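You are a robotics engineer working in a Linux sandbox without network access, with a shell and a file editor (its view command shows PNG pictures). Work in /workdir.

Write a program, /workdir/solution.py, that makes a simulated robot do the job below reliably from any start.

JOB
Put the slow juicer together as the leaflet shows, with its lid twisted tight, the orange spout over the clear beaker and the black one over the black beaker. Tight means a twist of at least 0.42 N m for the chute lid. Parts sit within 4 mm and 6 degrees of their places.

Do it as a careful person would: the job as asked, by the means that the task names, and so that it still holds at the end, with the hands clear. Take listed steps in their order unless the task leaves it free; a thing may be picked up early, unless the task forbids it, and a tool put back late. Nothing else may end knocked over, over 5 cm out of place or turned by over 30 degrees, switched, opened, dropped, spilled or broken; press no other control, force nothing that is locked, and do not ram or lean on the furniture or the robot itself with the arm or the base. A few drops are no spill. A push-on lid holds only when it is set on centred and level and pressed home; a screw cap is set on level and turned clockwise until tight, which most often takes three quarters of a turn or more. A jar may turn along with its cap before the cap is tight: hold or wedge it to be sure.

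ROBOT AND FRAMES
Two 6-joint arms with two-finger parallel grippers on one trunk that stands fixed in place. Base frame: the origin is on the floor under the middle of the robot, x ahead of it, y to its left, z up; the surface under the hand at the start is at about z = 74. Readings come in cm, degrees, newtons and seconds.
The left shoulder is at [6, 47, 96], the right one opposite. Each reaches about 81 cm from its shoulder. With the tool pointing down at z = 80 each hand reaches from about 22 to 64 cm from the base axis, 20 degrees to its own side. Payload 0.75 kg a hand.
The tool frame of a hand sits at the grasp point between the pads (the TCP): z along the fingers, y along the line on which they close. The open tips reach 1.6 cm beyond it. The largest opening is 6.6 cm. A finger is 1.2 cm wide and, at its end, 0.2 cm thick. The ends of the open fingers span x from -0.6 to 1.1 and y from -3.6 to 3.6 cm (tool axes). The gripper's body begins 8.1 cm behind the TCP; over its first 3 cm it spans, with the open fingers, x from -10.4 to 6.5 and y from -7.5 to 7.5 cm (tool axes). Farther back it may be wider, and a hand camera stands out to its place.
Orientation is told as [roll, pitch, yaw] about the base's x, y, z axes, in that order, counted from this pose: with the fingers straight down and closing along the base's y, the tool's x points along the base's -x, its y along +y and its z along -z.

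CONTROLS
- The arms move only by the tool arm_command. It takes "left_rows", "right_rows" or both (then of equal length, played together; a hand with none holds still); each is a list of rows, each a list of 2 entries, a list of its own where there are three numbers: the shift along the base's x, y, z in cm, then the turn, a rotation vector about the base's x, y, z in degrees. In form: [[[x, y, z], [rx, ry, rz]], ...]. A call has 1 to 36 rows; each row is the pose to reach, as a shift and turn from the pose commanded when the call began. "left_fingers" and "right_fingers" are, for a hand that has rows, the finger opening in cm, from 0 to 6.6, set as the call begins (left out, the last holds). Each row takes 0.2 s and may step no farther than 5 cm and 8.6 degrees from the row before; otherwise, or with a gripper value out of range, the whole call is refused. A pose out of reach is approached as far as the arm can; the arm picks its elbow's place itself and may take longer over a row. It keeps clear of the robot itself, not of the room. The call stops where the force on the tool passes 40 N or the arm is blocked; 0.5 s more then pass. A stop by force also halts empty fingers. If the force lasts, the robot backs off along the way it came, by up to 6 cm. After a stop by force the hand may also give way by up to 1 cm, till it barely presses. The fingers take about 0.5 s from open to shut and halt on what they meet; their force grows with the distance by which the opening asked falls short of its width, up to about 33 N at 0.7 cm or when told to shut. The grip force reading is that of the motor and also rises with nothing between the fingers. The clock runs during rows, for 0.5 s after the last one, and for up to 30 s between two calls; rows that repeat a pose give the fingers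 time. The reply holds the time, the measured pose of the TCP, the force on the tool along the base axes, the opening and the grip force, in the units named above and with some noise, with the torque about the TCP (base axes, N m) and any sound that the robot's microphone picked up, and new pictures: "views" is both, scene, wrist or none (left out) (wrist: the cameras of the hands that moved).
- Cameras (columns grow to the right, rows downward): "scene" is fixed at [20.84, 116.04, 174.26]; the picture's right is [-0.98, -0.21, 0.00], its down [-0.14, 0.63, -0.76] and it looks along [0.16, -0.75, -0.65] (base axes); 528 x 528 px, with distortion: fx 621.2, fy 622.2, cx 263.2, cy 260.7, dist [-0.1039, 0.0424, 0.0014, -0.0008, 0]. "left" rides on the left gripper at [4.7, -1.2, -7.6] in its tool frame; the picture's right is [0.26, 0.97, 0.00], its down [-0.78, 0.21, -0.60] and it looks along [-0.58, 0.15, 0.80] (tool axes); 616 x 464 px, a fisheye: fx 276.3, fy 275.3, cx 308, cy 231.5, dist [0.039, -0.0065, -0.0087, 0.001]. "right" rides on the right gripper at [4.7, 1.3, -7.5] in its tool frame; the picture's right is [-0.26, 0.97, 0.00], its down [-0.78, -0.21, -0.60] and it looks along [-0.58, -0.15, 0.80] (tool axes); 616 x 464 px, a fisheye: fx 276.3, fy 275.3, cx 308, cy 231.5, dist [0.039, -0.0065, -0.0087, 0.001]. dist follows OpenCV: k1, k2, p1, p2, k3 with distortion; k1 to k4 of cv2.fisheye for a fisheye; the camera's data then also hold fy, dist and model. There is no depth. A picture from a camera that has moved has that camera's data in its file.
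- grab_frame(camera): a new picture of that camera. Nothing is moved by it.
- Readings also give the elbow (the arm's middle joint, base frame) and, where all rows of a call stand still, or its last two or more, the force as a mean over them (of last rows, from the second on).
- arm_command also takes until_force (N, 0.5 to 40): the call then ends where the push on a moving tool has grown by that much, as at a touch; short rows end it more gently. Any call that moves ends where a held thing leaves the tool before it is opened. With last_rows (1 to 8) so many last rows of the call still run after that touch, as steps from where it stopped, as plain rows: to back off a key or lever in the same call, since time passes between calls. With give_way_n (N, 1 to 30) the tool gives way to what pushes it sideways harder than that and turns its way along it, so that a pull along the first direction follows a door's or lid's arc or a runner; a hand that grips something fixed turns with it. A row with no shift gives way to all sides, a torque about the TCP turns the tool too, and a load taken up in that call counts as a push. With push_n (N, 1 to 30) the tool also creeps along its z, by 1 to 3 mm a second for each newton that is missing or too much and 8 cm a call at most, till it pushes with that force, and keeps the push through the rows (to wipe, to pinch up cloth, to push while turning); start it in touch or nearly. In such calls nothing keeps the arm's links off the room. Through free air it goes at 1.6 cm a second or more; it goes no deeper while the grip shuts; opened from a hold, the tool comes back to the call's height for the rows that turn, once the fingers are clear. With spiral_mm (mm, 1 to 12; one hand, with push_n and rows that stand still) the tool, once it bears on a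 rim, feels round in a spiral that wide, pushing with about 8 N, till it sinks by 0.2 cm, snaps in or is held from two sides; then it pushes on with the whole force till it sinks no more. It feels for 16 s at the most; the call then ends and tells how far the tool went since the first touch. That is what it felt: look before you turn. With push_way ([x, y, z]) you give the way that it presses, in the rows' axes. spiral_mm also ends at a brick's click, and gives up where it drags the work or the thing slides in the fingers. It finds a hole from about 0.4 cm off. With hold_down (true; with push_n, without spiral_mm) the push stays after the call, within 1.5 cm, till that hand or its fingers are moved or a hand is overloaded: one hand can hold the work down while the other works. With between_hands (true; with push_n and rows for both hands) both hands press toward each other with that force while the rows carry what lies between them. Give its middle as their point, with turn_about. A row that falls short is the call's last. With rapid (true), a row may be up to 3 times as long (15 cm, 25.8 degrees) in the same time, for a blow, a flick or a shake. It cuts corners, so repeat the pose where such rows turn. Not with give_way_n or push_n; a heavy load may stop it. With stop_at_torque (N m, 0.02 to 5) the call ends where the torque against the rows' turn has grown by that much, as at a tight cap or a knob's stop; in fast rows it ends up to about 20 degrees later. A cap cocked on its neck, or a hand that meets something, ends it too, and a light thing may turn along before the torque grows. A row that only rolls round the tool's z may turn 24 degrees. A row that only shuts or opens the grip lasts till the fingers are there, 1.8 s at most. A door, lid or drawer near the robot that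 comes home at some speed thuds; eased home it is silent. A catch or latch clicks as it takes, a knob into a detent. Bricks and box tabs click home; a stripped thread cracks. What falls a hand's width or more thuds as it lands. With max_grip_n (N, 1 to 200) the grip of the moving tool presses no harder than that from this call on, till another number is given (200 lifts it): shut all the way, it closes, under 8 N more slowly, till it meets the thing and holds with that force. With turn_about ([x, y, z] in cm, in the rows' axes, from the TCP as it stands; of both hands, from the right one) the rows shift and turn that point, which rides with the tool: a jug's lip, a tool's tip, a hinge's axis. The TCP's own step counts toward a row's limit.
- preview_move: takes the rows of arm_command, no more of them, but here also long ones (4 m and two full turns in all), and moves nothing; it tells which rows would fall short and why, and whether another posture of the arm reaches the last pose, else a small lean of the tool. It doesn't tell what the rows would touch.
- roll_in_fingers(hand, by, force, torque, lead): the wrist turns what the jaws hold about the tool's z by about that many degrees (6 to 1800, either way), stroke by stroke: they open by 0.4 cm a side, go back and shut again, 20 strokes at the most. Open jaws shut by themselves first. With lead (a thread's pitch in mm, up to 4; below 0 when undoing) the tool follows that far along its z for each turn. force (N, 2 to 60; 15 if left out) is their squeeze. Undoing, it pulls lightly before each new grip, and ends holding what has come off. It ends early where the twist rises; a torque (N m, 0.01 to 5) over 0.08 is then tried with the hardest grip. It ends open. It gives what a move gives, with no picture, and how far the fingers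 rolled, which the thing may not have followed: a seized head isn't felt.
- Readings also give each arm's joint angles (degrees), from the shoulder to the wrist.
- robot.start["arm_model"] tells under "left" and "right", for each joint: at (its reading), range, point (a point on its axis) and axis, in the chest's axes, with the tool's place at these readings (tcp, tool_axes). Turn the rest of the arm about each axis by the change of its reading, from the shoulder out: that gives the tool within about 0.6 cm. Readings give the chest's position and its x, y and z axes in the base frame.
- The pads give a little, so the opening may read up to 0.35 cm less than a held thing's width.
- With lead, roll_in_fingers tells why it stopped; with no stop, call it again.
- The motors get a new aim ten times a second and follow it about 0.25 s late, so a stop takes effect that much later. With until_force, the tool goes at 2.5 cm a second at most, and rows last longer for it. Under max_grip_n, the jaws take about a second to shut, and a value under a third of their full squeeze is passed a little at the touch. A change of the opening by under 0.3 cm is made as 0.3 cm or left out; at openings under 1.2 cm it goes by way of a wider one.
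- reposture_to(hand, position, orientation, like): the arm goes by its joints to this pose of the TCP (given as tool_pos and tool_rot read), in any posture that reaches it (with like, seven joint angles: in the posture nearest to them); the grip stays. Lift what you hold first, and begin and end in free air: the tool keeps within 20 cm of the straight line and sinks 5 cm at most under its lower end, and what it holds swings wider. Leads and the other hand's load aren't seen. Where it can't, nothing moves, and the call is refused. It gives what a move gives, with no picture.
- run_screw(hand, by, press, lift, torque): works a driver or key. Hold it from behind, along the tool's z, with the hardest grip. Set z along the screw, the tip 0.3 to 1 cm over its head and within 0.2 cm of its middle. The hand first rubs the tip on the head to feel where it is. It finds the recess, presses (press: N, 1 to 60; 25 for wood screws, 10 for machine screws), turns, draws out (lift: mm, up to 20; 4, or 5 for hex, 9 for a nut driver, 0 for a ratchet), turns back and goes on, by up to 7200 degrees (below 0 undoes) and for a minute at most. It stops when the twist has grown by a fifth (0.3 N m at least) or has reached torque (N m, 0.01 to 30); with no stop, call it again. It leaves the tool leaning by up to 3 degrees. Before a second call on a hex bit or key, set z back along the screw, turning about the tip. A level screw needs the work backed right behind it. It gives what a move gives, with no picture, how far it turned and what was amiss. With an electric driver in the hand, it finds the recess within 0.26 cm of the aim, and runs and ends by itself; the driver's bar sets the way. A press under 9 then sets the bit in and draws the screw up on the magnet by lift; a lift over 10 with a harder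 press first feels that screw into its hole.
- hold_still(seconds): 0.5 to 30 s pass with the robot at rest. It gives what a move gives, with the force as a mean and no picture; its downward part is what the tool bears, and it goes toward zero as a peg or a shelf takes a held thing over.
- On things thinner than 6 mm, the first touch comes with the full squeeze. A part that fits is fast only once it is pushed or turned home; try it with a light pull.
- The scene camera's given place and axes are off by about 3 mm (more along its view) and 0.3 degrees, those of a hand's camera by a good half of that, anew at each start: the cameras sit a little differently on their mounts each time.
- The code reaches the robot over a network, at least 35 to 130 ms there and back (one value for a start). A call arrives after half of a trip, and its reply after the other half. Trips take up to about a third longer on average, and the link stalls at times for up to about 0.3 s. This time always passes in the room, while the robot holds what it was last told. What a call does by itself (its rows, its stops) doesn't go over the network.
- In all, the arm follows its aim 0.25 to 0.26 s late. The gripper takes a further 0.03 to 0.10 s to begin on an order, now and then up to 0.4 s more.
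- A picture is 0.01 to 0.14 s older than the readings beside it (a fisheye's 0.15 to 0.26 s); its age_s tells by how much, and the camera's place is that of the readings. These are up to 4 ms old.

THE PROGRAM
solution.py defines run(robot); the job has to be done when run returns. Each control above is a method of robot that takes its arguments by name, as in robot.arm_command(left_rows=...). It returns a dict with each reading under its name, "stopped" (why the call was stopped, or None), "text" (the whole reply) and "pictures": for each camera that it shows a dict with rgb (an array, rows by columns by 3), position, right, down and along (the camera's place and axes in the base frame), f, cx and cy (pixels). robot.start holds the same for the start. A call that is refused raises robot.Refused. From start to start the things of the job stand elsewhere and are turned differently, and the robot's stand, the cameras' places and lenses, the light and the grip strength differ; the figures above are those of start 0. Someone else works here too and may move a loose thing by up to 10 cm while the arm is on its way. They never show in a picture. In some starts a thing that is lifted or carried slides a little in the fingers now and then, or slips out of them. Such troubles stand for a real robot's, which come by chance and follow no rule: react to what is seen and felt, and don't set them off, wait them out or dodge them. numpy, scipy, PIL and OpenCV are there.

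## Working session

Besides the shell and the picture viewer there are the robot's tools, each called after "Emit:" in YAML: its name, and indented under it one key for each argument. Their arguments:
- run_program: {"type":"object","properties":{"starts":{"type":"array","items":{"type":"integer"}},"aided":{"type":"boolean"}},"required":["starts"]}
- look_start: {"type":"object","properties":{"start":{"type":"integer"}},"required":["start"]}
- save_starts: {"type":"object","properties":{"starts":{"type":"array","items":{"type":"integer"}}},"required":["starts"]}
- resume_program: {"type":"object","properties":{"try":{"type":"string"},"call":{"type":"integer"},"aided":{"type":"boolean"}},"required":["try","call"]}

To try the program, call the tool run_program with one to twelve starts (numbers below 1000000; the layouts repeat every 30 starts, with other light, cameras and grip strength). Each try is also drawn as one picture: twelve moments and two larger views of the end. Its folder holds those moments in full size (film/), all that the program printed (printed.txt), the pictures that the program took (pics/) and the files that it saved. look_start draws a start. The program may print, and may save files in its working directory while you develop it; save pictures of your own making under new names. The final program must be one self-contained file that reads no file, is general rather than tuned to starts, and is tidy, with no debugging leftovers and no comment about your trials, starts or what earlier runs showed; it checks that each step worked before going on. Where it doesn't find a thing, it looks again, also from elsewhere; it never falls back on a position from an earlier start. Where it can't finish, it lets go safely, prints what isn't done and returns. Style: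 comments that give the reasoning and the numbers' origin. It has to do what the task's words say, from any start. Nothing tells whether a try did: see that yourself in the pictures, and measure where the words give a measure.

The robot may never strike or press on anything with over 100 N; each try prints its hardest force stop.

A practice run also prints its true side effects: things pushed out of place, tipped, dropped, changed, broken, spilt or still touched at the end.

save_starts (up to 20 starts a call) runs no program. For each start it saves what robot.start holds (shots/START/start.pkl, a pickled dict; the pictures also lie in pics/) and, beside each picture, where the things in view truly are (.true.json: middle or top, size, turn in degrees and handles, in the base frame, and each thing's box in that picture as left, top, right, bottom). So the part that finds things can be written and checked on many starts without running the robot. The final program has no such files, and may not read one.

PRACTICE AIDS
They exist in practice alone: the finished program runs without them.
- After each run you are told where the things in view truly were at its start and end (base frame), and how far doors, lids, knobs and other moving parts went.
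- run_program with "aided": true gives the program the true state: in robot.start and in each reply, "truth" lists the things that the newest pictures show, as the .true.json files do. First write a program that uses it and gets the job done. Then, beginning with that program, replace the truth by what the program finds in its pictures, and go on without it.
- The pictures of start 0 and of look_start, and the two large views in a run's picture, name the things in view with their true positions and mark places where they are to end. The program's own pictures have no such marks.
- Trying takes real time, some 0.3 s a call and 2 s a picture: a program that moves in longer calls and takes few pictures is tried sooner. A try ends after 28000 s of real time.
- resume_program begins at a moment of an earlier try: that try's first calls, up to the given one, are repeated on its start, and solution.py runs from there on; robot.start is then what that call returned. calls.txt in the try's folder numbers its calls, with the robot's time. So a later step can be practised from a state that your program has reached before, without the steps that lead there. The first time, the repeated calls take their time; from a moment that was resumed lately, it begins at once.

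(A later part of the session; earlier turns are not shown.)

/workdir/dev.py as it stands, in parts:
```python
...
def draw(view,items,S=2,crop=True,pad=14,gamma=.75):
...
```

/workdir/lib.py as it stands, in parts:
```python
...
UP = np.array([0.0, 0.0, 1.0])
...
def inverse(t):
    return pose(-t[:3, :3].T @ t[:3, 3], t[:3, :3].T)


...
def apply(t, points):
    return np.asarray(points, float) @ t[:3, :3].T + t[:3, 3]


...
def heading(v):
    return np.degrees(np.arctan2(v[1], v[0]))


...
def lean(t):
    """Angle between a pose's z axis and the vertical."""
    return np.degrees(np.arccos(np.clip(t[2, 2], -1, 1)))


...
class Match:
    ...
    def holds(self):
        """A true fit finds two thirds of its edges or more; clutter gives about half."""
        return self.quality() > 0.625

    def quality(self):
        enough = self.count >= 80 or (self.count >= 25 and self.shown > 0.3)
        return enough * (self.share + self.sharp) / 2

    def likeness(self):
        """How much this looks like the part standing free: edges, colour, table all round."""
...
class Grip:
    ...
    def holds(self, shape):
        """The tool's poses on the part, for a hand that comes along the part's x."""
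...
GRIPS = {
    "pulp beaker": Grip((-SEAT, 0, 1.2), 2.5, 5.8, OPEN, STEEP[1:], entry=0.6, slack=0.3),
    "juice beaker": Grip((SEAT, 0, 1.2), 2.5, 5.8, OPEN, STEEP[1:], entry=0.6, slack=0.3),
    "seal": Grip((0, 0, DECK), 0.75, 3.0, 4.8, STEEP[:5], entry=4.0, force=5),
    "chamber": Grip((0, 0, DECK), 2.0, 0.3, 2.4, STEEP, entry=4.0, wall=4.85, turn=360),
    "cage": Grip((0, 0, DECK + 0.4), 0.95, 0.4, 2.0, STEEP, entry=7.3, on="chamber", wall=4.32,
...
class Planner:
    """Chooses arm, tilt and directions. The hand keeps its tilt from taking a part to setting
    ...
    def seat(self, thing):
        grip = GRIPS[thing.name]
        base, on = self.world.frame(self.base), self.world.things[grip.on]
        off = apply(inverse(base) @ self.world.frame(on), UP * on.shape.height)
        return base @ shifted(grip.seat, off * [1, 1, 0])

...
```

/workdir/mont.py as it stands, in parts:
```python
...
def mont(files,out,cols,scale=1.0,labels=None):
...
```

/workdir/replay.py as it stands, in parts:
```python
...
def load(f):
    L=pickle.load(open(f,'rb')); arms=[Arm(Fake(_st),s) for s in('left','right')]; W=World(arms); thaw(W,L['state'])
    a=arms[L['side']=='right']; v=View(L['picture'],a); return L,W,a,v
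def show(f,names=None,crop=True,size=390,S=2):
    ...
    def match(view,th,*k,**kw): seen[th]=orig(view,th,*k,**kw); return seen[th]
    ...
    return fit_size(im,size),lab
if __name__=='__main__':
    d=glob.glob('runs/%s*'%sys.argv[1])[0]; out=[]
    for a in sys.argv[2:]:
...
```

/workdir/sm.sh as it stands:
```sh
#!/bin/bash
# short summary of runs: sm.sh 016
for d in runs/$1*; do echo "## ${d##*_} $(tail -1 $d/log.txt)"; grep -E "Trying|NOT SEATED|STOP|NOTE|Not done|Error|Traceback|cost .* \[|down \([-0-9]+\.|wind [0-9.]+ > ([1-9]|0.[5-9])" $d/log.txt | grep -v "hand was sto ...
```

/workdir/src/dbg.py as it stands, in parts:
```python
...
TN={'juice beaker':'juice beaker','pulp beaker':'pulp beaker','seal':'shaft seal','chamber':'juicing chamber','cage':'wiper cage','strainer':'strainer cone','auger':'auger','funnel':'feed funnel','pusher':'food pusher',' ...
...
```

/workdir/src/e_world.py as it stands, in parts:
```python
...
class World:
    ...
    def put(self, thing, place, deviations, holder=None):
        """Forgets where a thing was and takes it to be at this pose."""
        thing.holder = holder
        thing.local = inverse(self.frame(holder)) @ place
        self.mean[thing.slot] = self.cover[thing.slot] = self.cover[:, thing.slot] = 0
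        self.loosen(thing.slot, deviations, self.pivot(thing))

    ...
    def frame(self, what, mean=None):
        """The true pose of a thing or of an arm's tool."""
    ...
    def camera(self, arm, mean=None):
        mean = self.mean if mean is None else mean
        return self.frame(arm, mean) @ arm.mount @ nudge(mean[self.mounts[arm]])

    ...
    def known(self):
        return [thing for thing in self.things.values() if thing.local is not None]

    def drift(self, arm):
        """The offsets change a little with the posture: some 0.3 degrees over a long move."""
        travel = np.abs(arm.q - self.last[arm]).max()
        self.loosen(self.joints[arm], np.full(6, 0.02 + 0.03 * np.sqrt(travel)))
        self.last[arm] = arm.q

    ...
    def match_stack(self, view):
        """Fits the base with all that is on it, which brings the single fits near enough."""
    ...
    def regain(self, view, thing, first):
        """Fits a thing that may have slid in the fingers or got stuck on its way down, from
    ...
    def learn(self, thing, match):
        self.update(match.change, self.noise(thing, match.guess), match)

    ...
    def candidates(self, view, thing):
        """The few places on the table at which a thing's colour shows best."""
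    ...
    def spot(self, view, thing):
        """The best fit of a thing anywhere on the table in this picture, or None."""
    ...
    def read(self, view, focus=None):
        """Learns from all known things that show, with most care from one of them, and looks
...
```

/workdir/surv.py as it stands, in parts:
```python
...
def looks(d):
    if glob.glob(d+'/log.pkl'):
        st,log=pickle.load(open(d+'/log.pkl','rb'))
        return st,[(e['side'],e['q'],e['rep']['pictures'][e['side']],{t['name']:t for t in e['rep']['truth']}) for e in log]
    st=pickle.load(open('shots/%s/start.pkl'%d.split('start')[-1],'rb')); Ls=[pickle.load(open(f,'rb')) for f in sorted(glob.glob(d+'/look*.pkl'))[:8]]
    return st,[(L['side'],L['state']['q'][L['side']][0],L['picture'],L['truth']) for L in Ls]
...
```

Emit:
run_program:
  starts: [45,47,48,49,50,51,52,53,54,55,56,57]
  aided: true

```text
start 45: the program ran to its end; ended at 601 s after 448 calls; force stops 0; side effects: none; picture: runs/016_start45/film.png
truly, at the start (base frame, cm): juice beaker middle [33.4, -13.5, 77.3], turned -59.0 degrees; pulp beaker middle [62.0, 51.2, 77.3], turned -89.0 degrees; shaft seal middle [23.9, 32.6, 74.5], turned -86.0 degrees; juicing chamber middle [43.8, 36.7, 77.7], turned -141.0 degrees; wiper cage middle [62.8, -8.2, 77.2], turned -143.0 degrees; strainer cone middle [49.7, -30.4, 77.4], turned -169.0 degrees; auger middle [25.0, 6.5, 77.8], turned -155.0 degrees; feed funnel middle [26.6, 21.5, 75.7], turned -79.0 degrees; food pusher middle [37.2, -31.9, 77.9], turned -128.0 degrees; chute lid middle [32.1, 55.0, 77.3], turned -108.0 degrees; slow juicer base middle [43.0, 8.0, 80.7], turned -90.0 degrees; juicer leaflet middle [71.2, 24.0, 87.3], turned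 -92.0 degrees
truly, at the end (base frame, cm): juice beaker middle [43.1, -1.1, 78.5], turned -118.0 degrees; pulp beaker middle [43.0, 17.1, 78.5], turned -138.0 degrees; juicing chamber middle [43.1, 8.0, 87.2], turned -92.0 degrees; feed funnel middle [43.1, 8.1, 97.3], turned -50.0 degrees; food pusher middle [43.1, 8.1, 96.4], turned 160.0 degrees; chute lid middle [43.1, 8.0, 93.5], turned -140.0 degrees
END calls 448 t 601

start 47: the program ran to its end; ended at 685 s after 550 calls; force stops 0; side effects: none; picture: runs/016_start47/film.png
truly, at the start (base frame, cm): juice beaker middle [31.5, -36.6, 77.3], turned 175.0 degrees; pulp beaker middle [44.0, 34.0, 77.3], turned 3.0 degrees; shaft seal middle [30.0, 39.3, 74.5], turned 177.0 degrees; juicing chamber middle [40.7, 21.7, 77.7], turned 3.0 degrees; wiper cage middle [62.9, -19.5, 77.2], turned -7.0 degrees; strainer cone middle [49.7, -38.0, 77.4], turned -110.0 degrees; auger middle [44.9, -50.6, 77.8], turned -174.0 degrees; feed funnel middle [25.0, 21.7, 75.7], turned 175.0 degrees; food pusher middle [39.7, -21.9, 77.9], turned 121.0 degrees; chute lid middle [44.3, 46.0, 77.3], turned -9.0 degrees; slow juicer base middle [43.0, -2.0, 80.7], turned -90.0 degrees
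truly, at the end (base frame, cm): juice beaker middle [43.0, -11.1, 78.5], turned 124.0 degrees; pulp beaker middle [43.1, 7.1, 78.5], turned -157.0 degrees; juicing chamber middle [43.1, -2.0, 87.2], turned -91.0 degrees; feed funnel middle [43.1, -1.9, 97.3], turned -126.0 degrees; food pusher middle [43.0, -2.0, 96.4], turned 43.0 degrees; chute lid middle [43.1, -2.0, 93.5], turned 101.0 degrees
END calls 550 t 685

start 48: the program ran to its end; ended at 232 s after 162 calls; force stops 0; side effects: none; picture: runs/016_start48/film.png
truly, at the start (base frame, cm): juice beaker middle [53.2, -20.7, 77.3], turned -169.0 degrees; pulp beaker middle [68.8, 54.0, 77.3], turned -110.0 degrees; shaft seal middle [39.9, 44.6, 74.5], turned -62.0 degrees; juicing chamber middle [63.1, 38.6, 77.7], turned 160.0 degrees; wiper cage middle [44.0, -2.0, 77.2], turned 74.0 degrees; strainer cone middle [70.0, -18.7, 77.4], turned 78.0 degrees; auger middle [59.4, -11.8, 77.8], turned -117.0 degrees; feed funnel middle [44.7, 34.7, 75.7], turned 150.0 degrees; food pusher middle [43.8, 22.8, 77.9], turned 159.0 degrees; chute lid middle [51.7, 57.8, 77.3], turned 160.0 degrees; slow juicer base middle [58.0, 13.0, 80.7], turned -90.0 degrees
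truly, at the end (base frame, cm): juice beaker middle [58.0, 3.8, 78.5], turned 148.0 degrees; pulp beaker middle [58.1, 22.2, 78.5], turned 177.0 degrees; juicing chamber middle [58.1, 12.9, 87.2], turned -92.0 degrees; wiper cage middle [44.0, -2.0, 77.2], turned 74.0 degrees; strainer cone middle [70.0, -18.7, 77.4], turned 78.0 degrees; auger middle [59.4, -11.8, 77.8], turned -117.0 degrees; feed funnel middle [44.7, 34.7, 75.7], turned 150.0 degrees; food pusher middle [43.8, 22.8, 77.9], turned 159.0 degrees; chute lid middle [51.7, 57.8, 77.3], turned 160.0 degrees; slow juicer base middle [58.0, 13.0, 80.7], turned -90.0 degrees
END calls 161 t 231

start 49: the program ran to its end; ended at 555 s after 427 calls; force stops 0; side effects: none; picture: runs/016_start49/film.png
truly, at the start (base frame, cm): juice beaker middle [38.2, -16.8, 77.3], turned -140.0 degrees; pulp beaker middle [26.4, 28.5, 77.3], turned -1.0 degrees; shaft seal middle [31.1, 48.6, 74.5], turned 122.0 degrees; juicing chamber middle [40.7, 30.5, 77.7], turned -110.0 degrees; wiper cage middle [58.9, -7.9, 77.2], turned -79.0 degrees; strainer cone middle [47.1, -33.6, 77.4], turned -141.0 degrees; auger middle [28.0, -12.1, 77.8], turned -160.0 degrees; feed funnel middle [27.8, 0.1, 75.7], turned -135.0 degrees; food pusher middle [29.8, -43.0, 77.9], turned -77.0 degrees; chute lid middle [47.5, 52.6, 77.3], turned -149.0 degrees; slow juicer base middle [43.0, 3.0, 80.7], turned -90.0 degrees; juicer leaflet middle [69.2, 24.7, 87.3], turned -83.0 degrees
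truly, at the end (base frame, cm): juice beaker middle [43.0, -6.2, 78.5], turned -11.0 degrees; pulp beaker middle [43.0, 12.1, 78.5], turned 79.0 degrees; juicing chamber middle [43.0, 3.0, 87.2], turned -91.0 degrees; feed funnel middle [43.1, 3.1, 97.3], turned 131.0 degrees; food pusher middle [43.1, 3.1, 96.4], turned 84.0 degrees; chute lid middle [43.0, 3.0, 93.5], turned -26.0 degrees
END calls 427 t 554

start 50: the program ran to its end; ended at 651 s after 484 calls; force stops 0; side effects: none; picture: runs/016_start50/film.png
truly, at the start (base frame, cm): juice beaker middle [29.8, -30.7, 77.3], turned 159.0 degrees; pulp beaker middle [45.3, 61.3, 77.3], turned -126.0 degrees; shaft seal middle [56.2, 44.3, 74.5], turned 53.0 degrees; juicing chamber middle [45.5, 43.3, 77.7], turned -103.0 degrees; wiper cage middle [27.8, 15.4, 77.2], turned -67.0 degrees; strainer cone middle [49.8, -23.8, 77.4], turned -37.0 degrees; auger middle [56.1, 11.1, 77.8], turned 95.0 degrees; feed funnel middle [27.8, 39.6, 75.7], turned 55.0 degrees; food pusher middle [53.1, -4.4, 77.9], turned -125.0 degrees; chute lid middle [27.9, 56.9, 77.3], turned -152.0 degrees; slow juicer base middle [43.0, 18.0, 80.7], turned -90.0 degrees
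truly, at the end (base frame, cm): juice beaker middle [43.1, 8.8, 78.5], turned 70.0 degrees; pulp beaker middle [43.1, 27.1, 78.5], turned 24.0 degrees; juicing chamber middle [42.9, 18.3, 87.6], turned -86.0 degrees; strainer cone middle [42.7, 18.2, 87.7], turned 85.0 degrees; auger middle [56.1, 11.1, 77.8], turned 95.0 degrees; feed funnel middle [27.8, 39.6, 75.7], turned 55.0 degrees; food pusher middle [53.1, -4.4, 77.9], turned -125.0 degrees; chute lid middle [27.9, 56.9, 77.3], turned -152.0 degrees; long post middle [48.0, -75.5, 81.7], turned -90.0 degrees; long post middle [48.0, -80.5, 81.7], turned -90.0 degrees
END calls 484 t 651

start 51: the program ran to its end; ended at 562 s after 467 calls; force stops 0; side effects: none; picture: runs/016_start51/film.png
truly, at the start (base frame, cm): juice beaker middle [36.3, -26.2, 77.3], turned -145.0 degrees; pulp beaker middle [54.4, 34.3, 77.3], turned -57.0 degrees; shaft seal middle [36.4, 10.9, 74.5], turned -68.0 degrees; juicing chamber middle [53.2, 19.9, 77.7], turned -177.0 degrees; wiper cage middle [57.6, -38.8, 77.2], turned -6.0 degrees; strainer cone middle [67.6, -7.2, 77.4], turned 173.0 degrees; auger middle [45.6, -34.9, 77.8], turned 176.0 degrees; feed funnel middle [38.2, -14.1, 75.7], turned 6.0 degrees; food pusher middle [39.5, -0.7, 77.9], turned -16.0 degrees; chute lid middle [36.5, 46.5, 77.3], turned -116.0 degrees; slow juicer base middle [53.0, -2.0, 80.7], turned -90.0 degrees
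truly, at the end (base frame, cm): juice beaker middle [53.0, -11.1, 78.5], turned 5.0 degrees; pulp beaker middle [53.1, 7.1, 78.5], turned 163.0 degrees; juicing chamber middle [53.1, -2.1, 87.2], turned -92.0 degrees; feed funnel middle [53.0, -2.1, 97.3], turned -25.0 degrees; food pusher middle [53.0, -2.2, 96.4], turned 34.0 degrees; chute lid middle [53.1, -2.1, 93.5], turned -126.0 degrees
END calls 467 t 562

start 52: the program ran to its end; ended at 609 s after 524 calls; force stops 0; side effects: none; picture: runs/016_start52/film.png
truly, at the start (base frame, cm): juice beaker middle [30.0, -24.3, 77.3], turned -96.0 degrees; pulp beaker middle [43.6, 58.9, 77.3], turned -114.0 degrees; shaft seal middle [50.7, 44.1, 74.5], turned 162.0 degrees; juicing chamber middle [38.8, 39.8, 77.7], turned -100.0 degrees; wiper cage middle [56.3, 0.3, 77.2], turned -83.0 degrees; strainer cone middle [53.2, -19.5, 77.4], turned -76.0 degrees; auger middle [25.6, 1.0, 77.8], turned -48.0 degrees; feed funnel middle [24.8, 35.1, 75.7], turned -15.0 degrees; food pusher middle [33.9, -10.8, 77.9], turned 142.0 degrees; chute lid middle [27.4, 62.7, 77.3], turned -171.0 degrees; slow juicer base middle [38.0, 13.0, 80.7], turned -90.0 degrees; juicer leaflet middle [66.5, 35.2, 87.3], turned -97.0 degrees
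truly, at the end (base frame, cm): juice beaker middle [38.0, 3.9, 78.5], turned -177.0 degrees; pulp beaker middle [38.1, 22.2, 78.5], turned 25.0 degrees; juicing chamber middle [38.0, 12.9, 87.2], turned -93.0 degrees; feed funnel middle [38.1, 12.9, 97.3], turned 33.0 degrees; food pusher middle [38.2, 12.8, 96.4], turned 165.0 degrees; chute lid middle [38.0, 12.9, 93.5], turned -124.0 degrees; long post middle [43.0, -80.5, 81.7], turned -90.0 degrees
END calls 524 t 609

start 53: the program ran to its end; ended at 572 s after 440 calls; force stops 0; side effects: none; picture: runs/016_start53/film.png
truly, at the start (base frame, cm): juice beaker middle [42.0, -40.6, 77.3], turned 82.0 degrees; pulp beaker middle [46.5, 49.3, 77.3], turned -147.0 degrees; shaft seal middle [56.6, 32.4, 74.5], turned 130.0 degrees; juicing chamber middle [46.9, 34.4, 77.7], turned -90.0 degrees; wiper cage middle [50.8, -23.1, 77.2], turned -47.0 degrees; strainer cone middle [28.4, -24.5, 77.4], turned 99.0 degrees; auger middle [38.2, -14.3, 77.8], turned 35.0 degrees; feed funnel middle [23.9, 12.2, 75.7], turned 42.0 degrees; food pusher middle [30.0, -3.0, 77.9], turned -14.0 degrees; chute lid middle [27.5, 37.0, 77.3], turned -72.0 degrees; slow juicer base middle [43.0, 8.0, 80.7], turned -90.0 degrees
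truly, at the end (base frame, cm): juice beaker middle [43.0, -1.1, 78.5], turned 52.0 degrees; pulp beaker middle [43.1, 17.1, 78.5], turned 23.0 degrees; juicing chamber middle [43.0, 7.8, 87.2], turned -93.0 degrees; feed funnel middle [43.0, 7.8, 97.3], turned -178.0 degrees; food pusher middle [43.0, 7.8, 96.4], turned -5.0 degrees; chute lid middle [43.0, 7.8, 93.5], turned 56.0 degrees
END calls 440 t 572

start 54: the program ran to its end; ended at 932 s after 682 calls; force stops 0; side effects: none; picture: runs/016_start54/film.png
truly, at the start (base frame, cm): juice beaker middle [29.1, -24.8, 77.3], turned -91.0 degrees; pulp beaker middle [62.7, 16.0, 77.3], turned 29.0 degrees; shaft seal middle [33.8, 17.6, 74.5], turned -64.0 degrees; juicing chamber middle [39.9, 29.0, 77.7], turned 173.0 degrees; wiper cage middle [63.2, -12.1, 77.2], turned -136.0 degrees; strainer cone middle [41.1, -23.2, 77.4], turned -117.0 degrees; auger middle [44.7, -38.3, 77.8], turned -138.0 degrees; feed funnel middle [55.2, 46.2, 75.7], turned -131.0 degrees; food pusher middle [36.6, 9.0, 77.9], turned 77.0 degrees; chute lid middle [38.2, 50.7, 77.3], turned -111.0 degrees; slow juicer base middle [48.0, 3.0, 80.7], turned -90.0 degrees
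truly, at the end (base frame, cm): juice beaker middle [48.1, -6.1, 78.5], turned 67.0 degrees; pulp beaker middle [48.1, 12.1, 78.5], turned -42.0 degrees; juicing chamber middle [48.0, 3.0, 87.2], turned -92.0 degrees; feed funnel middle [48.1, 3.0, 97.3], turned -125.0 degrees; food pusher middle [48.1, 2.9, 96.4], turned -2.0 degrees; chute lid middle [48.0, 3.0, 93.5], turned -140.0 degrees
END calls 682 t 932

start 55: the program ran to its end; ended at 583 s after 492 calls; force stops 0; side effects: none; picture: runs/016_start55/film.png
truly, at the start (base frame, cm): juice beaker middle [48.2, -13.9, 77.3], turned 41.0 degrees; pulp beaker middle [43.1, 35.7, 77.3], turned -126.0 degrees; shaft seal middle [62.6, 30.2, 74.5], turned -46.0 degrees; juicing chamber middle [38.4, 56.7, 77.7], turned -91.0 degrees; wiper cage middle [30.0, -17.9, 77.2], turned -75.0 degrees; strainer cone middle [67.2, -17.0, 77.4], turned 13.0 degrees; auger middle [37.7, -36.5, 77.8], turned -19.0 degrees; feed funnel middle [37.4, 7.0, 75.7], turned 32.0 degrees; food pusher middle [58.6, -28.3, 77.9], turned 71.0 degrees; chute lid middle [57.0, 54.9, 77.3], turned -160.0 degrees; slow juicer base middle [53.0, 8.0, 80.7], turned -90.0 degrees
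truly, at the end (base frame, cm): juice beaker middle [53.0, -1.1, 78.5], turned 152.0 degrees; pulp beaker middle [53.1, 17.1, 78.5], turned -87.0 degrees; juicing chamber middle [53.1, 8.0, 87.2], turned -92.0 degrees; feed funnel middle [53.1, 8.0, 97.3], turned 4.0 degrees; food pusher middle [53.2, 8.0, 96.4], turned 59.0 degrees; chute lid middle [53.1, 8.0, 93.5], turned 150.0 degrees
END calls 492 t 583

start 56: the program ran to its end; ended at 613 s after 486 calls; force stops 0; side effects: none; picture: runs/016_start56/film.png
truly, at the start (base frame, cm): juice beaker middle [26.3, -15.0, 77.3], turned 39.0 degrees; pulp beaker middle [52.7, 55.7, 77.3], turned -73.0 degrees; shaft seal middle [28.6, 6.9, 74.5], turned -30.0 degrees; juicing chamber middle [48.7, 39.1, 77.7], turned -108.0 degrees; wiper cage middle [59.1, -25.9, 77.2], turned 27.0 degrees; strainer cone middle [28.5, -29.6, 77.4], turned 93.0 degrees; auger middle [35.2, -7.6, 77.8], turned -80.0 degrees; feed funnel middle [27.5, 30.6, 75.7], turned 9.0 degrees; food pusher middle [40.5, -34.9, 77.9], turned 2.0 degrees; chute lid middle [31.4, 59.7, 77.3], turned -86.0 degrees; slow juicer base middle [43.0, 13.0, 80.7], turned -90.0 degrees
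truly, at the end (base frame, cm): juice beaker middle [43.0, 3.9, 78.5], turned -41.0 degrees; pulp beaker middle [43.1, 22.1, 78.5], turned -103.0 degrees; juicing chamber middle [43.0, 12.9, 87.2], turned -92.0 degrees; feed funnel middle [43.1, 12.8, 97.3], turned 42.0 degrees; food pusher middle [43.0, 12.9, 96.4], turned 160.0 degrees; chute lid middle [43.0, 12.9, 93.5], turned -118.0 degrees; long post middle [48.0, -80.5, 81.7], turned -90.0 degrees
END calls 486 t 613

start 57: the program ran to its end; ended at 558 s after 466 calls; force stops 0; side effects: none; picture: runs/016_start57/film.png
truly, at the start (base frame, cm): juice beaker middle [37.0, -14.6, 77.3], turned 164.0 degrees; pulp beaker middle [39.3, 20.5, 77.3], turned -122.0 degrees; shaft seal middle [38.5, 29.5, 74.5], turned -42.0 degrees; juicing chamber middle [63.0, 23.2, 77.7], turned 79.0 degrees; wiper cage middle [69.7, -24.4, 77.2], turned 87.0 degrees; strainer cone middle [66.8, -39.2, 77.4], turned -151.0 degrees; auger middle [41.1, -34.2, 77.8], turned -122.0 degrees; feed funnel middle [36.1, 4.1, 75.7], turned 32.0 degrees; food pusher middle [51.1, -28.4, 77.9], turned -27.0 degrees; chute lid middle [58.8, 44.1, 77.3], turned -134.0 degrees; slow juicer base middle [53.0, -2.0, 80.7], turned -90.0 degrees
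truly, at the end (base frame, cm): juice beaker middle [53.1, -11.1, 78.5], turned 114.0 degrees; pulp beaker middle [53.1, 7.1, 78.5], turned 118.0 degrees; juicing chamber middle [53.1, -2.1, 87.2], turned -91.0 degrees; feed funnel middle [53.1, -2.1, 97.3], turned 62.0 degrees; food pusher middle [53.1, -2.1, 96.4], turned -95.0 degrees; chute lid middle [53.1, -2.1, 93.5], turned 6.0 degrees
END calls 466 t 558
```

```bash
cd /workdir; cp lib.py old/lib_016.py; ./sm.sh 016 150 12
```

```text
## start45 END calls 448 t 601
Trying again: the fingers have not closed well on the seal
Trying again: the fingers have not closed well on the seal
0.53 0.47 0.55 0.64 0.61 0.86 1.23 
## start47 END calls 550 t 685
Trying again: the chamber is not where it was
   NOT SEATED strainer off [0.14 0.21 0.16] lean 7.8 yaw 73.2 | true [43.0, -2.1, 87.3] tilt 0 yaw -140.0
Trying again: the fingers have not closed well on the strainer
Trying again: the fingers have not closed well on the strainer
Trying again: the fingers have not closed well on the strainer
Trying again: the fingers have not closed well on the strainer
0.65 0.65 0.81 0.52 0.40 0.39 0.90 
## start48 END calls 161 t 231
Traceback (most recent call last):

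## start49 END calls 427 t 554
0.50 0.59 0.59 0.69 0.61 0.64 0.86 
## start50 END calls 484 t 651
Trying again: the cage is not where it was
== [211] strainer: right tilt 20 az 80>119 cost 1.0 [27.40  0.20]
   NOT SEATED strainer off [-0.54 -0.34  0.78] lean 4.6 yaw -143.6 | true [43.1, 18.2, 87.3] tilt 0 yaw 70.0
Trying again: the fingers have not closed well on the strainer
Trying again: the fingers have not closed well on the strainer
  [320] STOPPED stopped in row 5 (left hand): the held thing left the tool
Trying again: the strainer is nowhere to be seen
Trying again: the strainer is nowhere to be seen
Trying again: the strainer is nowhere to be seen
Not done: the strainer is not in its place

## start51 END calls 467 t 562
0.59 0.54 0.59 0.61 0.63 0.58 0.63 
## start52 END calls 524 t 609
   NOT SEATED pusher off [-0.27 -0.22  0.19] lean 5.7 yaw 108.6 | true [38.0, 13.0, 96.4] tilt 0 yaw 162.0
   NOT SEATED pusher off [-0.34 -0.27  0.48] lean 2.9 yaw 110.0 | true [38.0, 12.9, 96.4] tilt 0 yaw 165.0
0.54 0.64 0.59 0.56 0.72 0.82 1.09 
## start53 END calls 440 t 572
0.56 0.58 0.56 0.55 0.54 0.69 0.80 
## start54 END calls 682 t 932
Trying again: the seal has moved
  [142] STOPPED stopped in row 5 (left hand): the held thing left the tool
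Trying again: the chamber is nowhere to be seen
Trying again: the chamber is nowhere to be seen
Trying again: the chamber is nowhere to be seen
   NOT SEATED funnel off [-0.33  0.04  0.41] lean 9.1 yaw 66.8 | true [48.0, 3.1, 97.6] tilt 9 yaw -141.0
0.60 0.66 0.61 0.66 0.68 0.62 0.63 
## start55 END calls 492 t 583
== [238] auger: right tilt 20 az -75>10 cost 1.6 [37.00 -6.40]
== [421] pusher: right tilt 20 az 9>50 cost 0.9 [35.80  0.20]
0.52 0.54 0.62 0.61 0.60 0.58 0.94 
## start56 END calls 486 t 613
Trying again: the chamber is not where it was
   NOT SEATED pusher off [ 0.57 -0.26  0.37] lean 1.0 yaw -129.3 | true [43.2, 12.8, 96.4] tilt 0 yaw 151.0
0.58 0.62 0.60 0.58 0.58 0.63 0.59 
## start57 END calls 466 t 558
== [122] chamber: left tilt 20 az 40>-40 cost 0.8 [61.60 25.40]
0.57 0.61 0.49 0.61 0.56 0.84 0.95 
```

```bash
cd /workdir; tail -22 runs/016_start48/log.txt | cut -c1-160; echo; sed -n '/== \[[0-9]*\] chamber/,/== \[[0-9]*\] cage/p' runs/016_start54/log.txt | cut -c1-170 | grep -v "look.:$" | awk '!/look/ || /true/ || NR<8' | head -40
```

```text
  File "solution.py", line 1532, in grasp
    hand.travel(shifted(above, UP * max(0, TABLE + 12 - above[2, 3])), fingers=OPEN)
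    ~~~~~~~~~~~^^^^^^^^^^^^^^^^^^^^^^^^^^^^^^^^^^^^^^^^^^^^^^^^^^^^^^^^^^^^^^^^^^^^^
  File "solution.py", line 1417, in travel
    self.play(self.space().route(self.arm.q, self.posture(tool)), **options)
    ~~~~~~~~~^^^^^^^^^^^^^^^^^^^^^^^^^^^^^^^^^^^^^^^^^^^^^^^^^^^^^^^^^^^^^^^
  File "solution.py", line 1411, in play
    reply = self.arm.follow(path, **options)
  File "solution.py", line 1832, in follow
    q0,l0,s0=self.q.copy(),self.lag.copy(),self.strain.copy(); r=_follow(self,path,fingers,lead,**kw)
                                                                 ~~~~~~~^^^^^^^^^^^^^^^^^^^^^^^^^^^^^
  File "solution.py", line 254, in follow
    reply = self.robot.arm_command(**call, **options)
  File "solution.py", line 1785, in call
    rep=getattr(s.r,name)(**kw); s.n+=1; s.t=rep.get('t',s.t); s.last=rep
           ~~~~~~~~~~~~^^
Refused: row 10 steps farther than a row can; nothing moved
END calls 161 t 231

== [130] chamber: left tilt 20 az -127>-30 cost 1.1 
  [133] t190 look l:base88/92 cham88/88 | rel [-7.87 26.08  3.74] lean 0.0 err [ 0.23  0.08 -0.01] truelean 0 yaw 172.4/173.0
  [136] t193 look l:cham92/92 | rel [-7.87 26.08  3.74] lean 0.0 err [ 0.23  0.08 -0.01] truelean 0 yaw 172.5/173.0
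  [141] t198 look l:cham81/81 | rel [-8.01 25.29  4.50] lean 5.2 err [ 0.29 -0.01 -0.05] truelean 5 yaw 174.3/177.0 w0.22
  [142] STOPPED stopped in row 5 (left hand): the held thing left the tool; the commanded pose is now the measured one
Trying again: the left hand was stopped: stopped in row 5 (left hand): the held thing left the tool; the commanded pose is now the measured one
  [147] t209 look l:base96/94 pulp92/86 seal94/96
Trying again: the chamber is nowhere to be seen
Trying again: the chamber is nowhere to be seen
Trying again: the chamber is nowhere to be seen
  [319] t483 look l:base97/92 pulp90/95 seal100/100 cham88/84 | rel [-0.73 18.89  3.73] lean 0.0 err [ 0.17 -0.01 -0.02] truelean 0 yaw 158.4/159.0
== [319] chamber: left tilt 20 az -111>0 cost 1.1 
  [322] t489 look l:base96/94 pulp92/97 seal96/91 cham97/94 | rel [-0.76 18.84  3.73] lean 0.0 err [ 0.14 -0.06 -0.02] truelean 0 yaw 158.3/159.0
  [325] t494 look l:base94/91 pulp98/100 seal96/83 cham94/95 | rel [-0.77 18.89  3.74] lean 0.0 err [ 0.13 -0.01 -0.01] truelean 0 yaw 158.4/159.0
  [335] t504 look l:cham97/98 | rel [-0.99 18.45  6.63] lean 1.6 err [ 0.11  0.05 -0.12] truelean 1 yaw 163.6/164.0 w0.35
  [338] t511 look l:base79/80 pulp75/68 cham93/96 | rel [-3.55 -3.18 20.18] lean 0.1 err [-0.05  0.02 -0.07] truelean 0 yaw -89.7/-89.0 w0.33
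  [341] t514 look l:pulp84/80 cham93/96 | rel [-0.08  0.04 18.99] lean 0.6 err [-0.08 -0.06  0.04] truelean 0 yaw -89.7/-90.0 w0.33
   [355] down (0, 0) 3.3(0,-1,2|-3) 3.0(0,-1,-1|-1) 2.7(-2,1,-3|1) 2.0(-0,2,-1|0) 1.1(-1,0,2|2) 1.1(-1,0,-3|0) 0.7(-3,-1,-5|9) 0.6(-4,-2,-10|13) F [ 2.20 -1.40 12.80]
  [357] t527 look l:pulp70/68 juic87/77 cham91/95 | rel [ 0.41  0.09 14.14] lean 4.7 err [ 0.01 -0.01 -0.01] truelean 5 yaw -89.5/-90.0 w0.33
   [368] down (0, 0) 1.8(-1,-1,-5|0) 1.2(-0,0,-4|1) 0.5(-1,3,-2|1) 0.1(-0,2,-5|3) 0.0(-1,1,-9|7) F [-11.00  12.30   7.20]
  [373] t543 look l:base87/89 pulp74/67 juic91/82 seal86/83 cham94/94 | rel [ 0.08 -0.15 13.28] lean 0.1 err [-0.02  0.05  0.03] truelean 0 yaw -90.1/-90.0
   SEATED chamber off [0.14 0.07 0.05] lean 0.1 yaw 0.3 | true [48.1, 2.8, 87.2] tilt 0 yaw -90.0
== [373] cage: right tilt 30 az 10>29 cost 0.6 
```

```bash
cd /workdir; cat > why.py <<'E'
# why.py RUN START name looks... : truth, spot result
from replay import *
d=glob.glob('runs/%s_start%s'%(sys.argv[1],sys.argv[2]))[0]; name=sys.argv[3]; ims=[]; labs=[]
for n in sys.argv[4:]:
    L,W,a,v=load('%s/look%03d.pkl'%(d,int(n))); th=W.things[name]; t=L['truth'].get(TN[name]); W.read(v); m=W.spot(v,th)
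    print(n,t and (t['centre'],t['yaw'],t['tilt']),len(W.candidates(v,th)),m and ('%.2f sh %.2f %.2f shown %.2f'%(m.likeness(),m.share,m.sharp,m.shown),(W.camera(a)@m.pose)[:3,3],'%.0f'%heading((W.camera(a)@m.pose)[:,0])))
    ims.append(draw(v,[m] if m else [],S=1,crop=False).crop((60,100,556,464))); labs.append(n)
mont(ims,'v/a.png',3,1,labels=labs)
E
rm -f v/a.png; ls runs/016_start54/look1[4-9]*; python why.py 016 54 chamber 147 150 159
```

```text
runs/016_start54/look141.pkl
runs/016_start54/look147.pkl
runs/016_start54/look150.pkl
runs/016_start54/look153.pkl
runs/016_start54/look156.pkl
runs/016_start54/look160.pkl
runs/016_start54/look163.pkl
runs/016_start54/look166.pkl
runs/016_start54/look169.pkl
runs/016_start54/look173.pkl
runs/016_start54/look176.pkl
runs/016_start54/look179.pkl
runs/016_start54/look182.pkl
runs/016_start54/look186.pkl
runs/016_start54/look189.pkl
runs/016_start54/look192.pkl
runs/016_start54/look195.pkl
147 ([47.1, 21.9, 77.7], 159.0, 0) 5 ('0.44 sh 0.74 0.68 shown 0.95', array([47.78, 21.07, 74.03]), '116')
150 ([47.1, 21.9, 77.7], 159.0, 0) 5 ('0.14 sh 0.40 0.28 shown 1.00', array([68.26, 68.29, 72.03]), '-34')Traceback (most recent call last):
  File "/workdir/why.py", line 5, in <module>
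    L,W,a,v=load('%s/look%03d.pkl'%(d,int(n))); th=W.things[name]; t=L['truth'].get(TN[name]); W.read(v); m=W.spot(v,th)
            ~~~~^^^^^^^^^^^^^^^^^^^^^^^^^^^^^^
  File "/workdir/replay.py", line 6, in load
    L=pickle.load(open(f,'rb')); arms=[Arm(Fake(_st),s) for s in('left','right')]; W=World(arms); thaw(W,L['state'])
                  ~~~~^^^^^^^^
FileNotFoundError: [Errno 2] No such file or directory: 'runs/016_start54/look159.pkl'
```

View /workdir/v/a.png

```text
The path /workdir/v/a.png does not exist. Please provide a valid path.
```

```bash
cd /workdir; python why.py 016 54 chamber 147 150 160
```

```text
147 ([47.1, 21.9, 77.7], 159.0, 0) 5 ('0.44 sh 0.74 0.68 shown 0.95', array([47.78, 21.07, 74.03]), '116')
150 ([47.1, 21.9, 77.7], 159.0, 0) 5 ('0.14 sh 0.40 0.28 shown 1.00', array([68.26, 68.29, 72.03]), '-34')
160 ([47.1, 21.9, 77.7], 159.0, 0) 5 ('0.22 sh 0.57 0.32 shown 0.90', array([73.95, 34.76, 76.39]), '-57')
```

View /workdir/v/a.png

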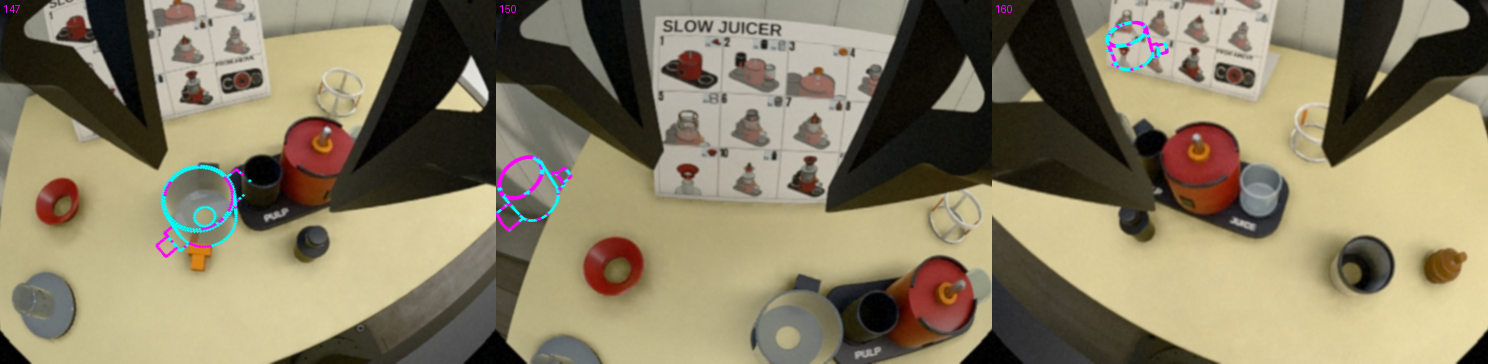

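```bash
cd /workdir; for s in 47 50 52 56; do grep -B3 -m1 "NOT SEATED" runs/016_start$s/log.txt | cut -c1-210; done; cat > rp.py <<'E'
# rp.py RUN start:look ...  -> crops with the focus fit
from replay import *
out=[]
for a in sys.argv[2:]:
    s,n=a.split(':'); f=n.endswith('f'); im,lab=show('runs/%s_start%s/look%03d.pkl'%(sys.argv[1],s,int(n.rstrip('f'))),crop=not f,size=330 if not f else 440,S=3); out.append((im,s+':'+lab))
mont([o[0] for o in out],'v/a.png',4 if not f else 3,1,labels=[o[1] for o in out])
E
L=$(for s in 47 50 52 56; do echo -n "$s:$(grep -B1 -m1 'NOT SEATED' runs/016_start$s/log.txt | head -1 | sed -E 's/ *\[([0-9]+)\].*/\1/') "; done); echo $L; rm -f v/a.png; python rp.py 016 $L
```

```text
  [220] t295 look r:cham92/91 seal85/100 stra94/91 | rel [ 0.24  0.02 22.01] lean 0.3 err [-0.06 -0.18  0.06] truelean 1 w0.24
   [235] down (0, 0) 7.3(-1,-1,-0|3) 7.0(1,1,-2|-2) 6.4(-1,0,-1|1) 5.6(-1,1,1|1) 5.0(1,1,1|2) 4.6(-0,1,-0|0) 4.4(-1,-0,-4|1) 3.4(0,1,1|1) 3.0(-1,-0,-1|0) 2.5(-0,0,-1|1) 2.1(-1,-1,-3|1) 1.4(-1,-0,-1|0) 1.4(-1,-0
  [240] t312 look r:base73/71 cham86/88 seal91/89 stra78/82 | rel [ 0.23 -0.15 13.44] lean 7.9 err [ 0.23 -0.05  0.09] truelean 0
   NOT SEATED strainer off [0.14 0.21 0.16] lean 7.8 yaw 73.2 | true [43.0, -2.1, 87.3] tilt 0 yaw -140.0
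  [259] t349 look l:cham86/85 seal88/97 stra89/88 | rel [-0.12 -0.27 21.91] lean 0.4 err [-0.02  0.03 -0.04] truelean 0 w0.36
   [277] down (0, 0) 7.2(-1,-1,-2|0) 6.5(1,1,-1|0) 6.0(-1,-0,-0|2) 5.2(-1,-1,2|3) 5.0(1,1,-1|2) 4.4(-0,1,-1|3) 3.7(-0,-1,0|1) 3.3(-1,1,-1|2) 2.7(-0,-2,-1|3) 2.0(-1,-1,1|2) 1.6(1,0,-0|3) 1.1(0,-1,0|3) F [ 1.40 -
  [282] t368 look l:base73/66 cham81/81 pulp70/70 seal82/76 stra82/87 | rel [-0.35  0.52 14.07] lean 4.5 err [-0.45  0.32  0.72] truelean 0
   NOT SEATED strainer off [-0.54 -0.34  0.78] lean 4.6 yaw -143.6 | true [43.1, 18.2, 87.3] tilt 0 yaw 70.0
  [417] t506 look l:funn100/95 push90/86 | rel [ 0.25 -0.29 30.18] lean 0.2 err [-0.05  0.11 -0.17] truelean 1 w2.60
   [435] down (0, 0) 7.1(-1,-1,-3|3) 6.3(-1,-1,-1|1) 5.8(-1,-0,-1|4) 5.0(-0,-1,1|3) 4.7(-1,0,-1|3) 4.1(-0,-1,0|3) 3.3(1,0,2|4) 3.1(0,-0,-1|1) 2.6(-0,0,-2|3) 1.8(-0,1,0|3) 1.3(0,-0,1|3) 1.0(-0,1,-3|4) 0.3(-1,-0,
  [440] t525 look l:funn100/100 push81/82 | rel [-0.13  0.15 22.27] lean 5.8 err [-0.13  0.15 -0.18] truelean 0
   NOT SEATED pusher off [-0.27 -0.22  0.19] lean 5.7 yaw 108.6 | true [38.0, 13.0, 96.4] tilt 0 yaw 162.0
  [415] t536 look r:push82/73 | rel [-0.17 -0.09 30.32] lean 0.2 err [-0.27 -0.19 -0.23] truelean 1 w2.54
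   [436] down (0, 0) 7.1(-1,0,-6|2) 5.4(-0,1,7|2) 5.4(-1,0,1|1) 5.2(0,-1,-3|-0) 4.2(-0,1,1|2) 4.2(-1,0,-4|4) 3.8(-0,1,-5|3) 2.5(-0,1,3|2) 2.2(-0,1,-0|1) 1.7(-1,1,-1|1) 1.4(0,-1,-4|0) 0.3(1,1,2|-1) 0.4(-1,0,-4|1
  [441] t559 look r:lid96/94 funn96/96 push81/75 | rel [-0.32 -0.75 22.45] lean 1.1 err [-0.52 -0.55 -0.00] truelean 0
   NOT SEATED pusher off [ 0.57 -0.26  0.37] lean 1.0 yaw -129.3 | true [43.2, 12.8, 96.4] tilt 0 yaw 151.0
47:240 50:282 52:440 56:441
```

View /workdir/v/a.png

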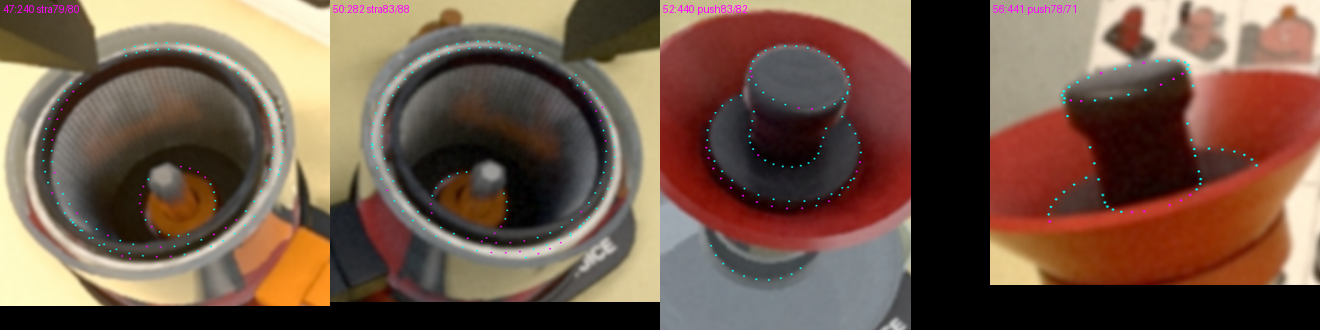

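```bash
cd /workdir; cat > hyp.py <<'E'
from replay import *
import re
from multiprocessing import Pool
def cases(runs):
    for r in runs:
        for d in sorted(glob.glob('runs/%s*'%r)):
            ls=open(d+'/log.txt').read().split('\n')
            for a,b in zip(ls,ls[1:]):
                m=re.match(r'   (NOT )?SEATED (.*) off',b)
                if m: yield d,int(re.match(r' *\[(\d+)\]',a).group(1)),m.group(2)
def one(c):
    d,n,name=c; L,W,a,v=load('%s/look%03d.pkl'%(d,n)); th=W.things[name]; t=L['truth'].get(TN[name],{})
    W.put(th,th.holder and W.frame(th),[.15,.15,.07,.6,.6,4],th.holder); W.drift(a); W.match_stack(v)
    for o in sorted(W.known(),key=lambda t:-t.shape.reach):
        if o is not th and o.holder not in W.arms:
            f=W.match(v,o)
            if f.holds(): W.learn(o,f)
    P=Planner(W); mid=UP*th.shape.height/2
    def desc():
        off=inverse(P.seat(th))@W.frame(th); return '%s l%.1f'%(apply(off,mid)-mid,lean(off))
    f=W.match(v,th); keep=W.mean.copy(),W.cover.copy(); W.learn(th,f); d1=desc(); W.mean,W.cover=keep
    c1,q1=f.close,f.quality(); f.close=0; g=W.regain(v,th,f); 
    if g is not f: W.learn(th,g)
    return name,d[-2:],n,q1,c1,g.close,f.count,d1,desc(),t.get('tilt'),t.get('centre',[0,0,0])[2]
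if __name__=='__main__':
    with Pool(2) as p: R=p.map(one,list(cases(sys.argv[1:])))
    for name in GRIPS:
        r=[x for x in R if x[0]==name]; print('%-12s n%d q %s close %s gain %s'%(name,len(r),np.percentile([x[3] for x in r],[0,50]),np.percentile([x[4] for x in r],[0,50]),np.sort([x[5]-x[4] for x in r])[-4:]))
        for x in r:
            if x[5]-x[4]>.04 or x[3]<.72 or x[9]: print('      %s:%d q%.2f %.2f>%.2f n%d %s | %s | true %s %s'%x[1:])
E
time python hyp.py 015 016
```

```text
pulp beaker  n15 q [0.92 0.95] close [0.56 0.62] gain [0.06 0.08 0.09 0.13]
      42:54 q0.95 0.59>0.68 n97 [0.09 0.02 0.00] l0.3 | [-0.13  0.02  0.09] l1.9 | true 0 78.5
      49:53 q0.95 0.58>0.71 n97 [ 0.05 -0.01  0.00] l0.3 | [-0.16 -0.08  0.14] l1.5 | true 0 78.5
      52:54 q0.95 0.56>0.61 n90 [-0.06  0.07  0.00] l0.3 | [-0.04 -0.02 -0.30] l5.6 | true 0 78.5
      53:67 q0.93 0.60>0.65 n97 [ 0.07 -0.01  0.01] l0.4 | [-0.14  0.10  0.10] l2.3 | true 0 78.5
      55:55 q0.95 0.62>0.69 n96 [0.05 0.04 0.01] l0.1 | [-0.09 -0.01  0.11] l2.2 | true 0 78.5
juice beaker n15 q [0.87 0.97] close [0.62 0.80] gain [0.01 0.01 0.03 0.04]
      50:91 q0.95 0.62>0.67 n98 [-0.03  0.12  0.03] l0.2 | [0.17 0.12 0.18] l0.2 | true 0 78.5
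seal         n15 q [0.85 0.91] close [0.55 0.67] gain [0.01 0.02 0.03 0.03]
chamber      n15 q [0.83 0.89] close [0.57 0.64] gain [0.01 0.01 0.01 0.04]
cage         n14 q [0.94 0.97] close [0.67 0.72] gain [0.01 0.02 0.02 0.02]
strainer     n15 q [0.70 0.80] close [0.44 0.51] gain [0.03 0.04 0.04 0.09]
      46:265 q0.70 0.46>0.49 n124 [ 0.04  0.01 -0.00] l0.2 | [ 0.12 -0.31  0.12] l1.4 | true 0 87.3
      50:282 q0.83 0.50>0.59 n129 [-0.07  0.06  0.00] l0.0 | [-0.64 -0.24  0.78] l4.2 | true 0 87.3
      56:250 q0.72 0.49>0.48 n125 [ 0.02 -0.09  0.00] l0.1 | [ 0.03 -0.03 -0.01] l0.7 | true 0 87.3
auger        n13 q [0.77 0.83] close [0.51 0.61] gain [0.04 0.05 0.05 0.06]
      49:273 q0.77 0.51>0.55 n158 [0.04 0.07 0.03] l0.3 | [-0.02 -0.13  0.21] l1.3 | true 0 88.3
      54:503 q0.84 0.60>0.65 n114 [-0.02  0.02  0.03] l0.2 | [ 0.05 -0.00  0.19] l2.6 | true 0 88.3
      55:304 q0.86 0.61>0.66 n122 [0.00 0.06 0.02] l0.2 | [-0.08  0.03  0.13] l0.6 | true 0 88.3
      56:291 q0.82 0.56>0.62 n138 [0.01 0.10 0.02] l0.1 | [ 0.01 -0.01  0.12] l0.7 | true 0 88.3
lid          n13 q [0.86 0.91] close [0.55 0.59] gain [0.02 0.02 0.03 0.04]
funnel       n14 q [0.68 0.96] close [0.41 0.75] gain [0.02 0.03 0.03 0.39]
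      54:609 q0.68 0.41>0.80 n109 [-0.08  0.05  0.04] l0.3 | [-0.21  0.06  0.32] l8.7 | true 9 97.6
pusher       n16 q [0.72 0.87] close [0.41 0.53] gain [0.07 0.09 0.09 0.12]
      40:420 q0.84 0.45>0.57 n87 [-0.04 -0.00 -0.13] l0.2 | [-0.21 -0.22  0.20] l2.8 | true 0 96.4
      42:415 q0.91 0.56>0.65 n89 [-0.01  0.02 -0.13] l0.2 | [ 0.06 -0.11  0.09] l2.2 | true 0 96.4
      52:440 q0.78 0.44>0.51 n89 [ 0.03 -0.04  0.01] l0.2 | [-0.15 -0.25  0.12] l5.7 | true 0 96.4
      52:523 q0.93 0.56>0.63 n83 [0.11 0.14 0.02] l0.0 | [0.11 0.34 0.33] l8.8 | true 0 96.4
      53:439 q0.76 0.41>0.50 n86 [0.07 0.08 0.02] l0.3 | [-0.08  0.03  0.04] l4.1 | true 0 96.4
      55:491 q0.95 0.57>0.61 n94 [0.02 0.07 0.05] l0.2 | [-0.12 -0.18  0.36] l1.7 | true 0 96.4
      56:441 q0.72 0.50>0.50 n64 [0.02 0.11 0.06] l0.1 | [ 0.56 -0.24  0.37] l1.0 | true 0 96.4
      56:485 q0.87 0.52>0.57 n86 [-0.02 -0.05  0.00] l0.3 | [ 0.08 -0.07 -0.09] l2.7 | true 0 96.4
real	2m14.818s
user	4m26.310s
sys	0m0.805s
```

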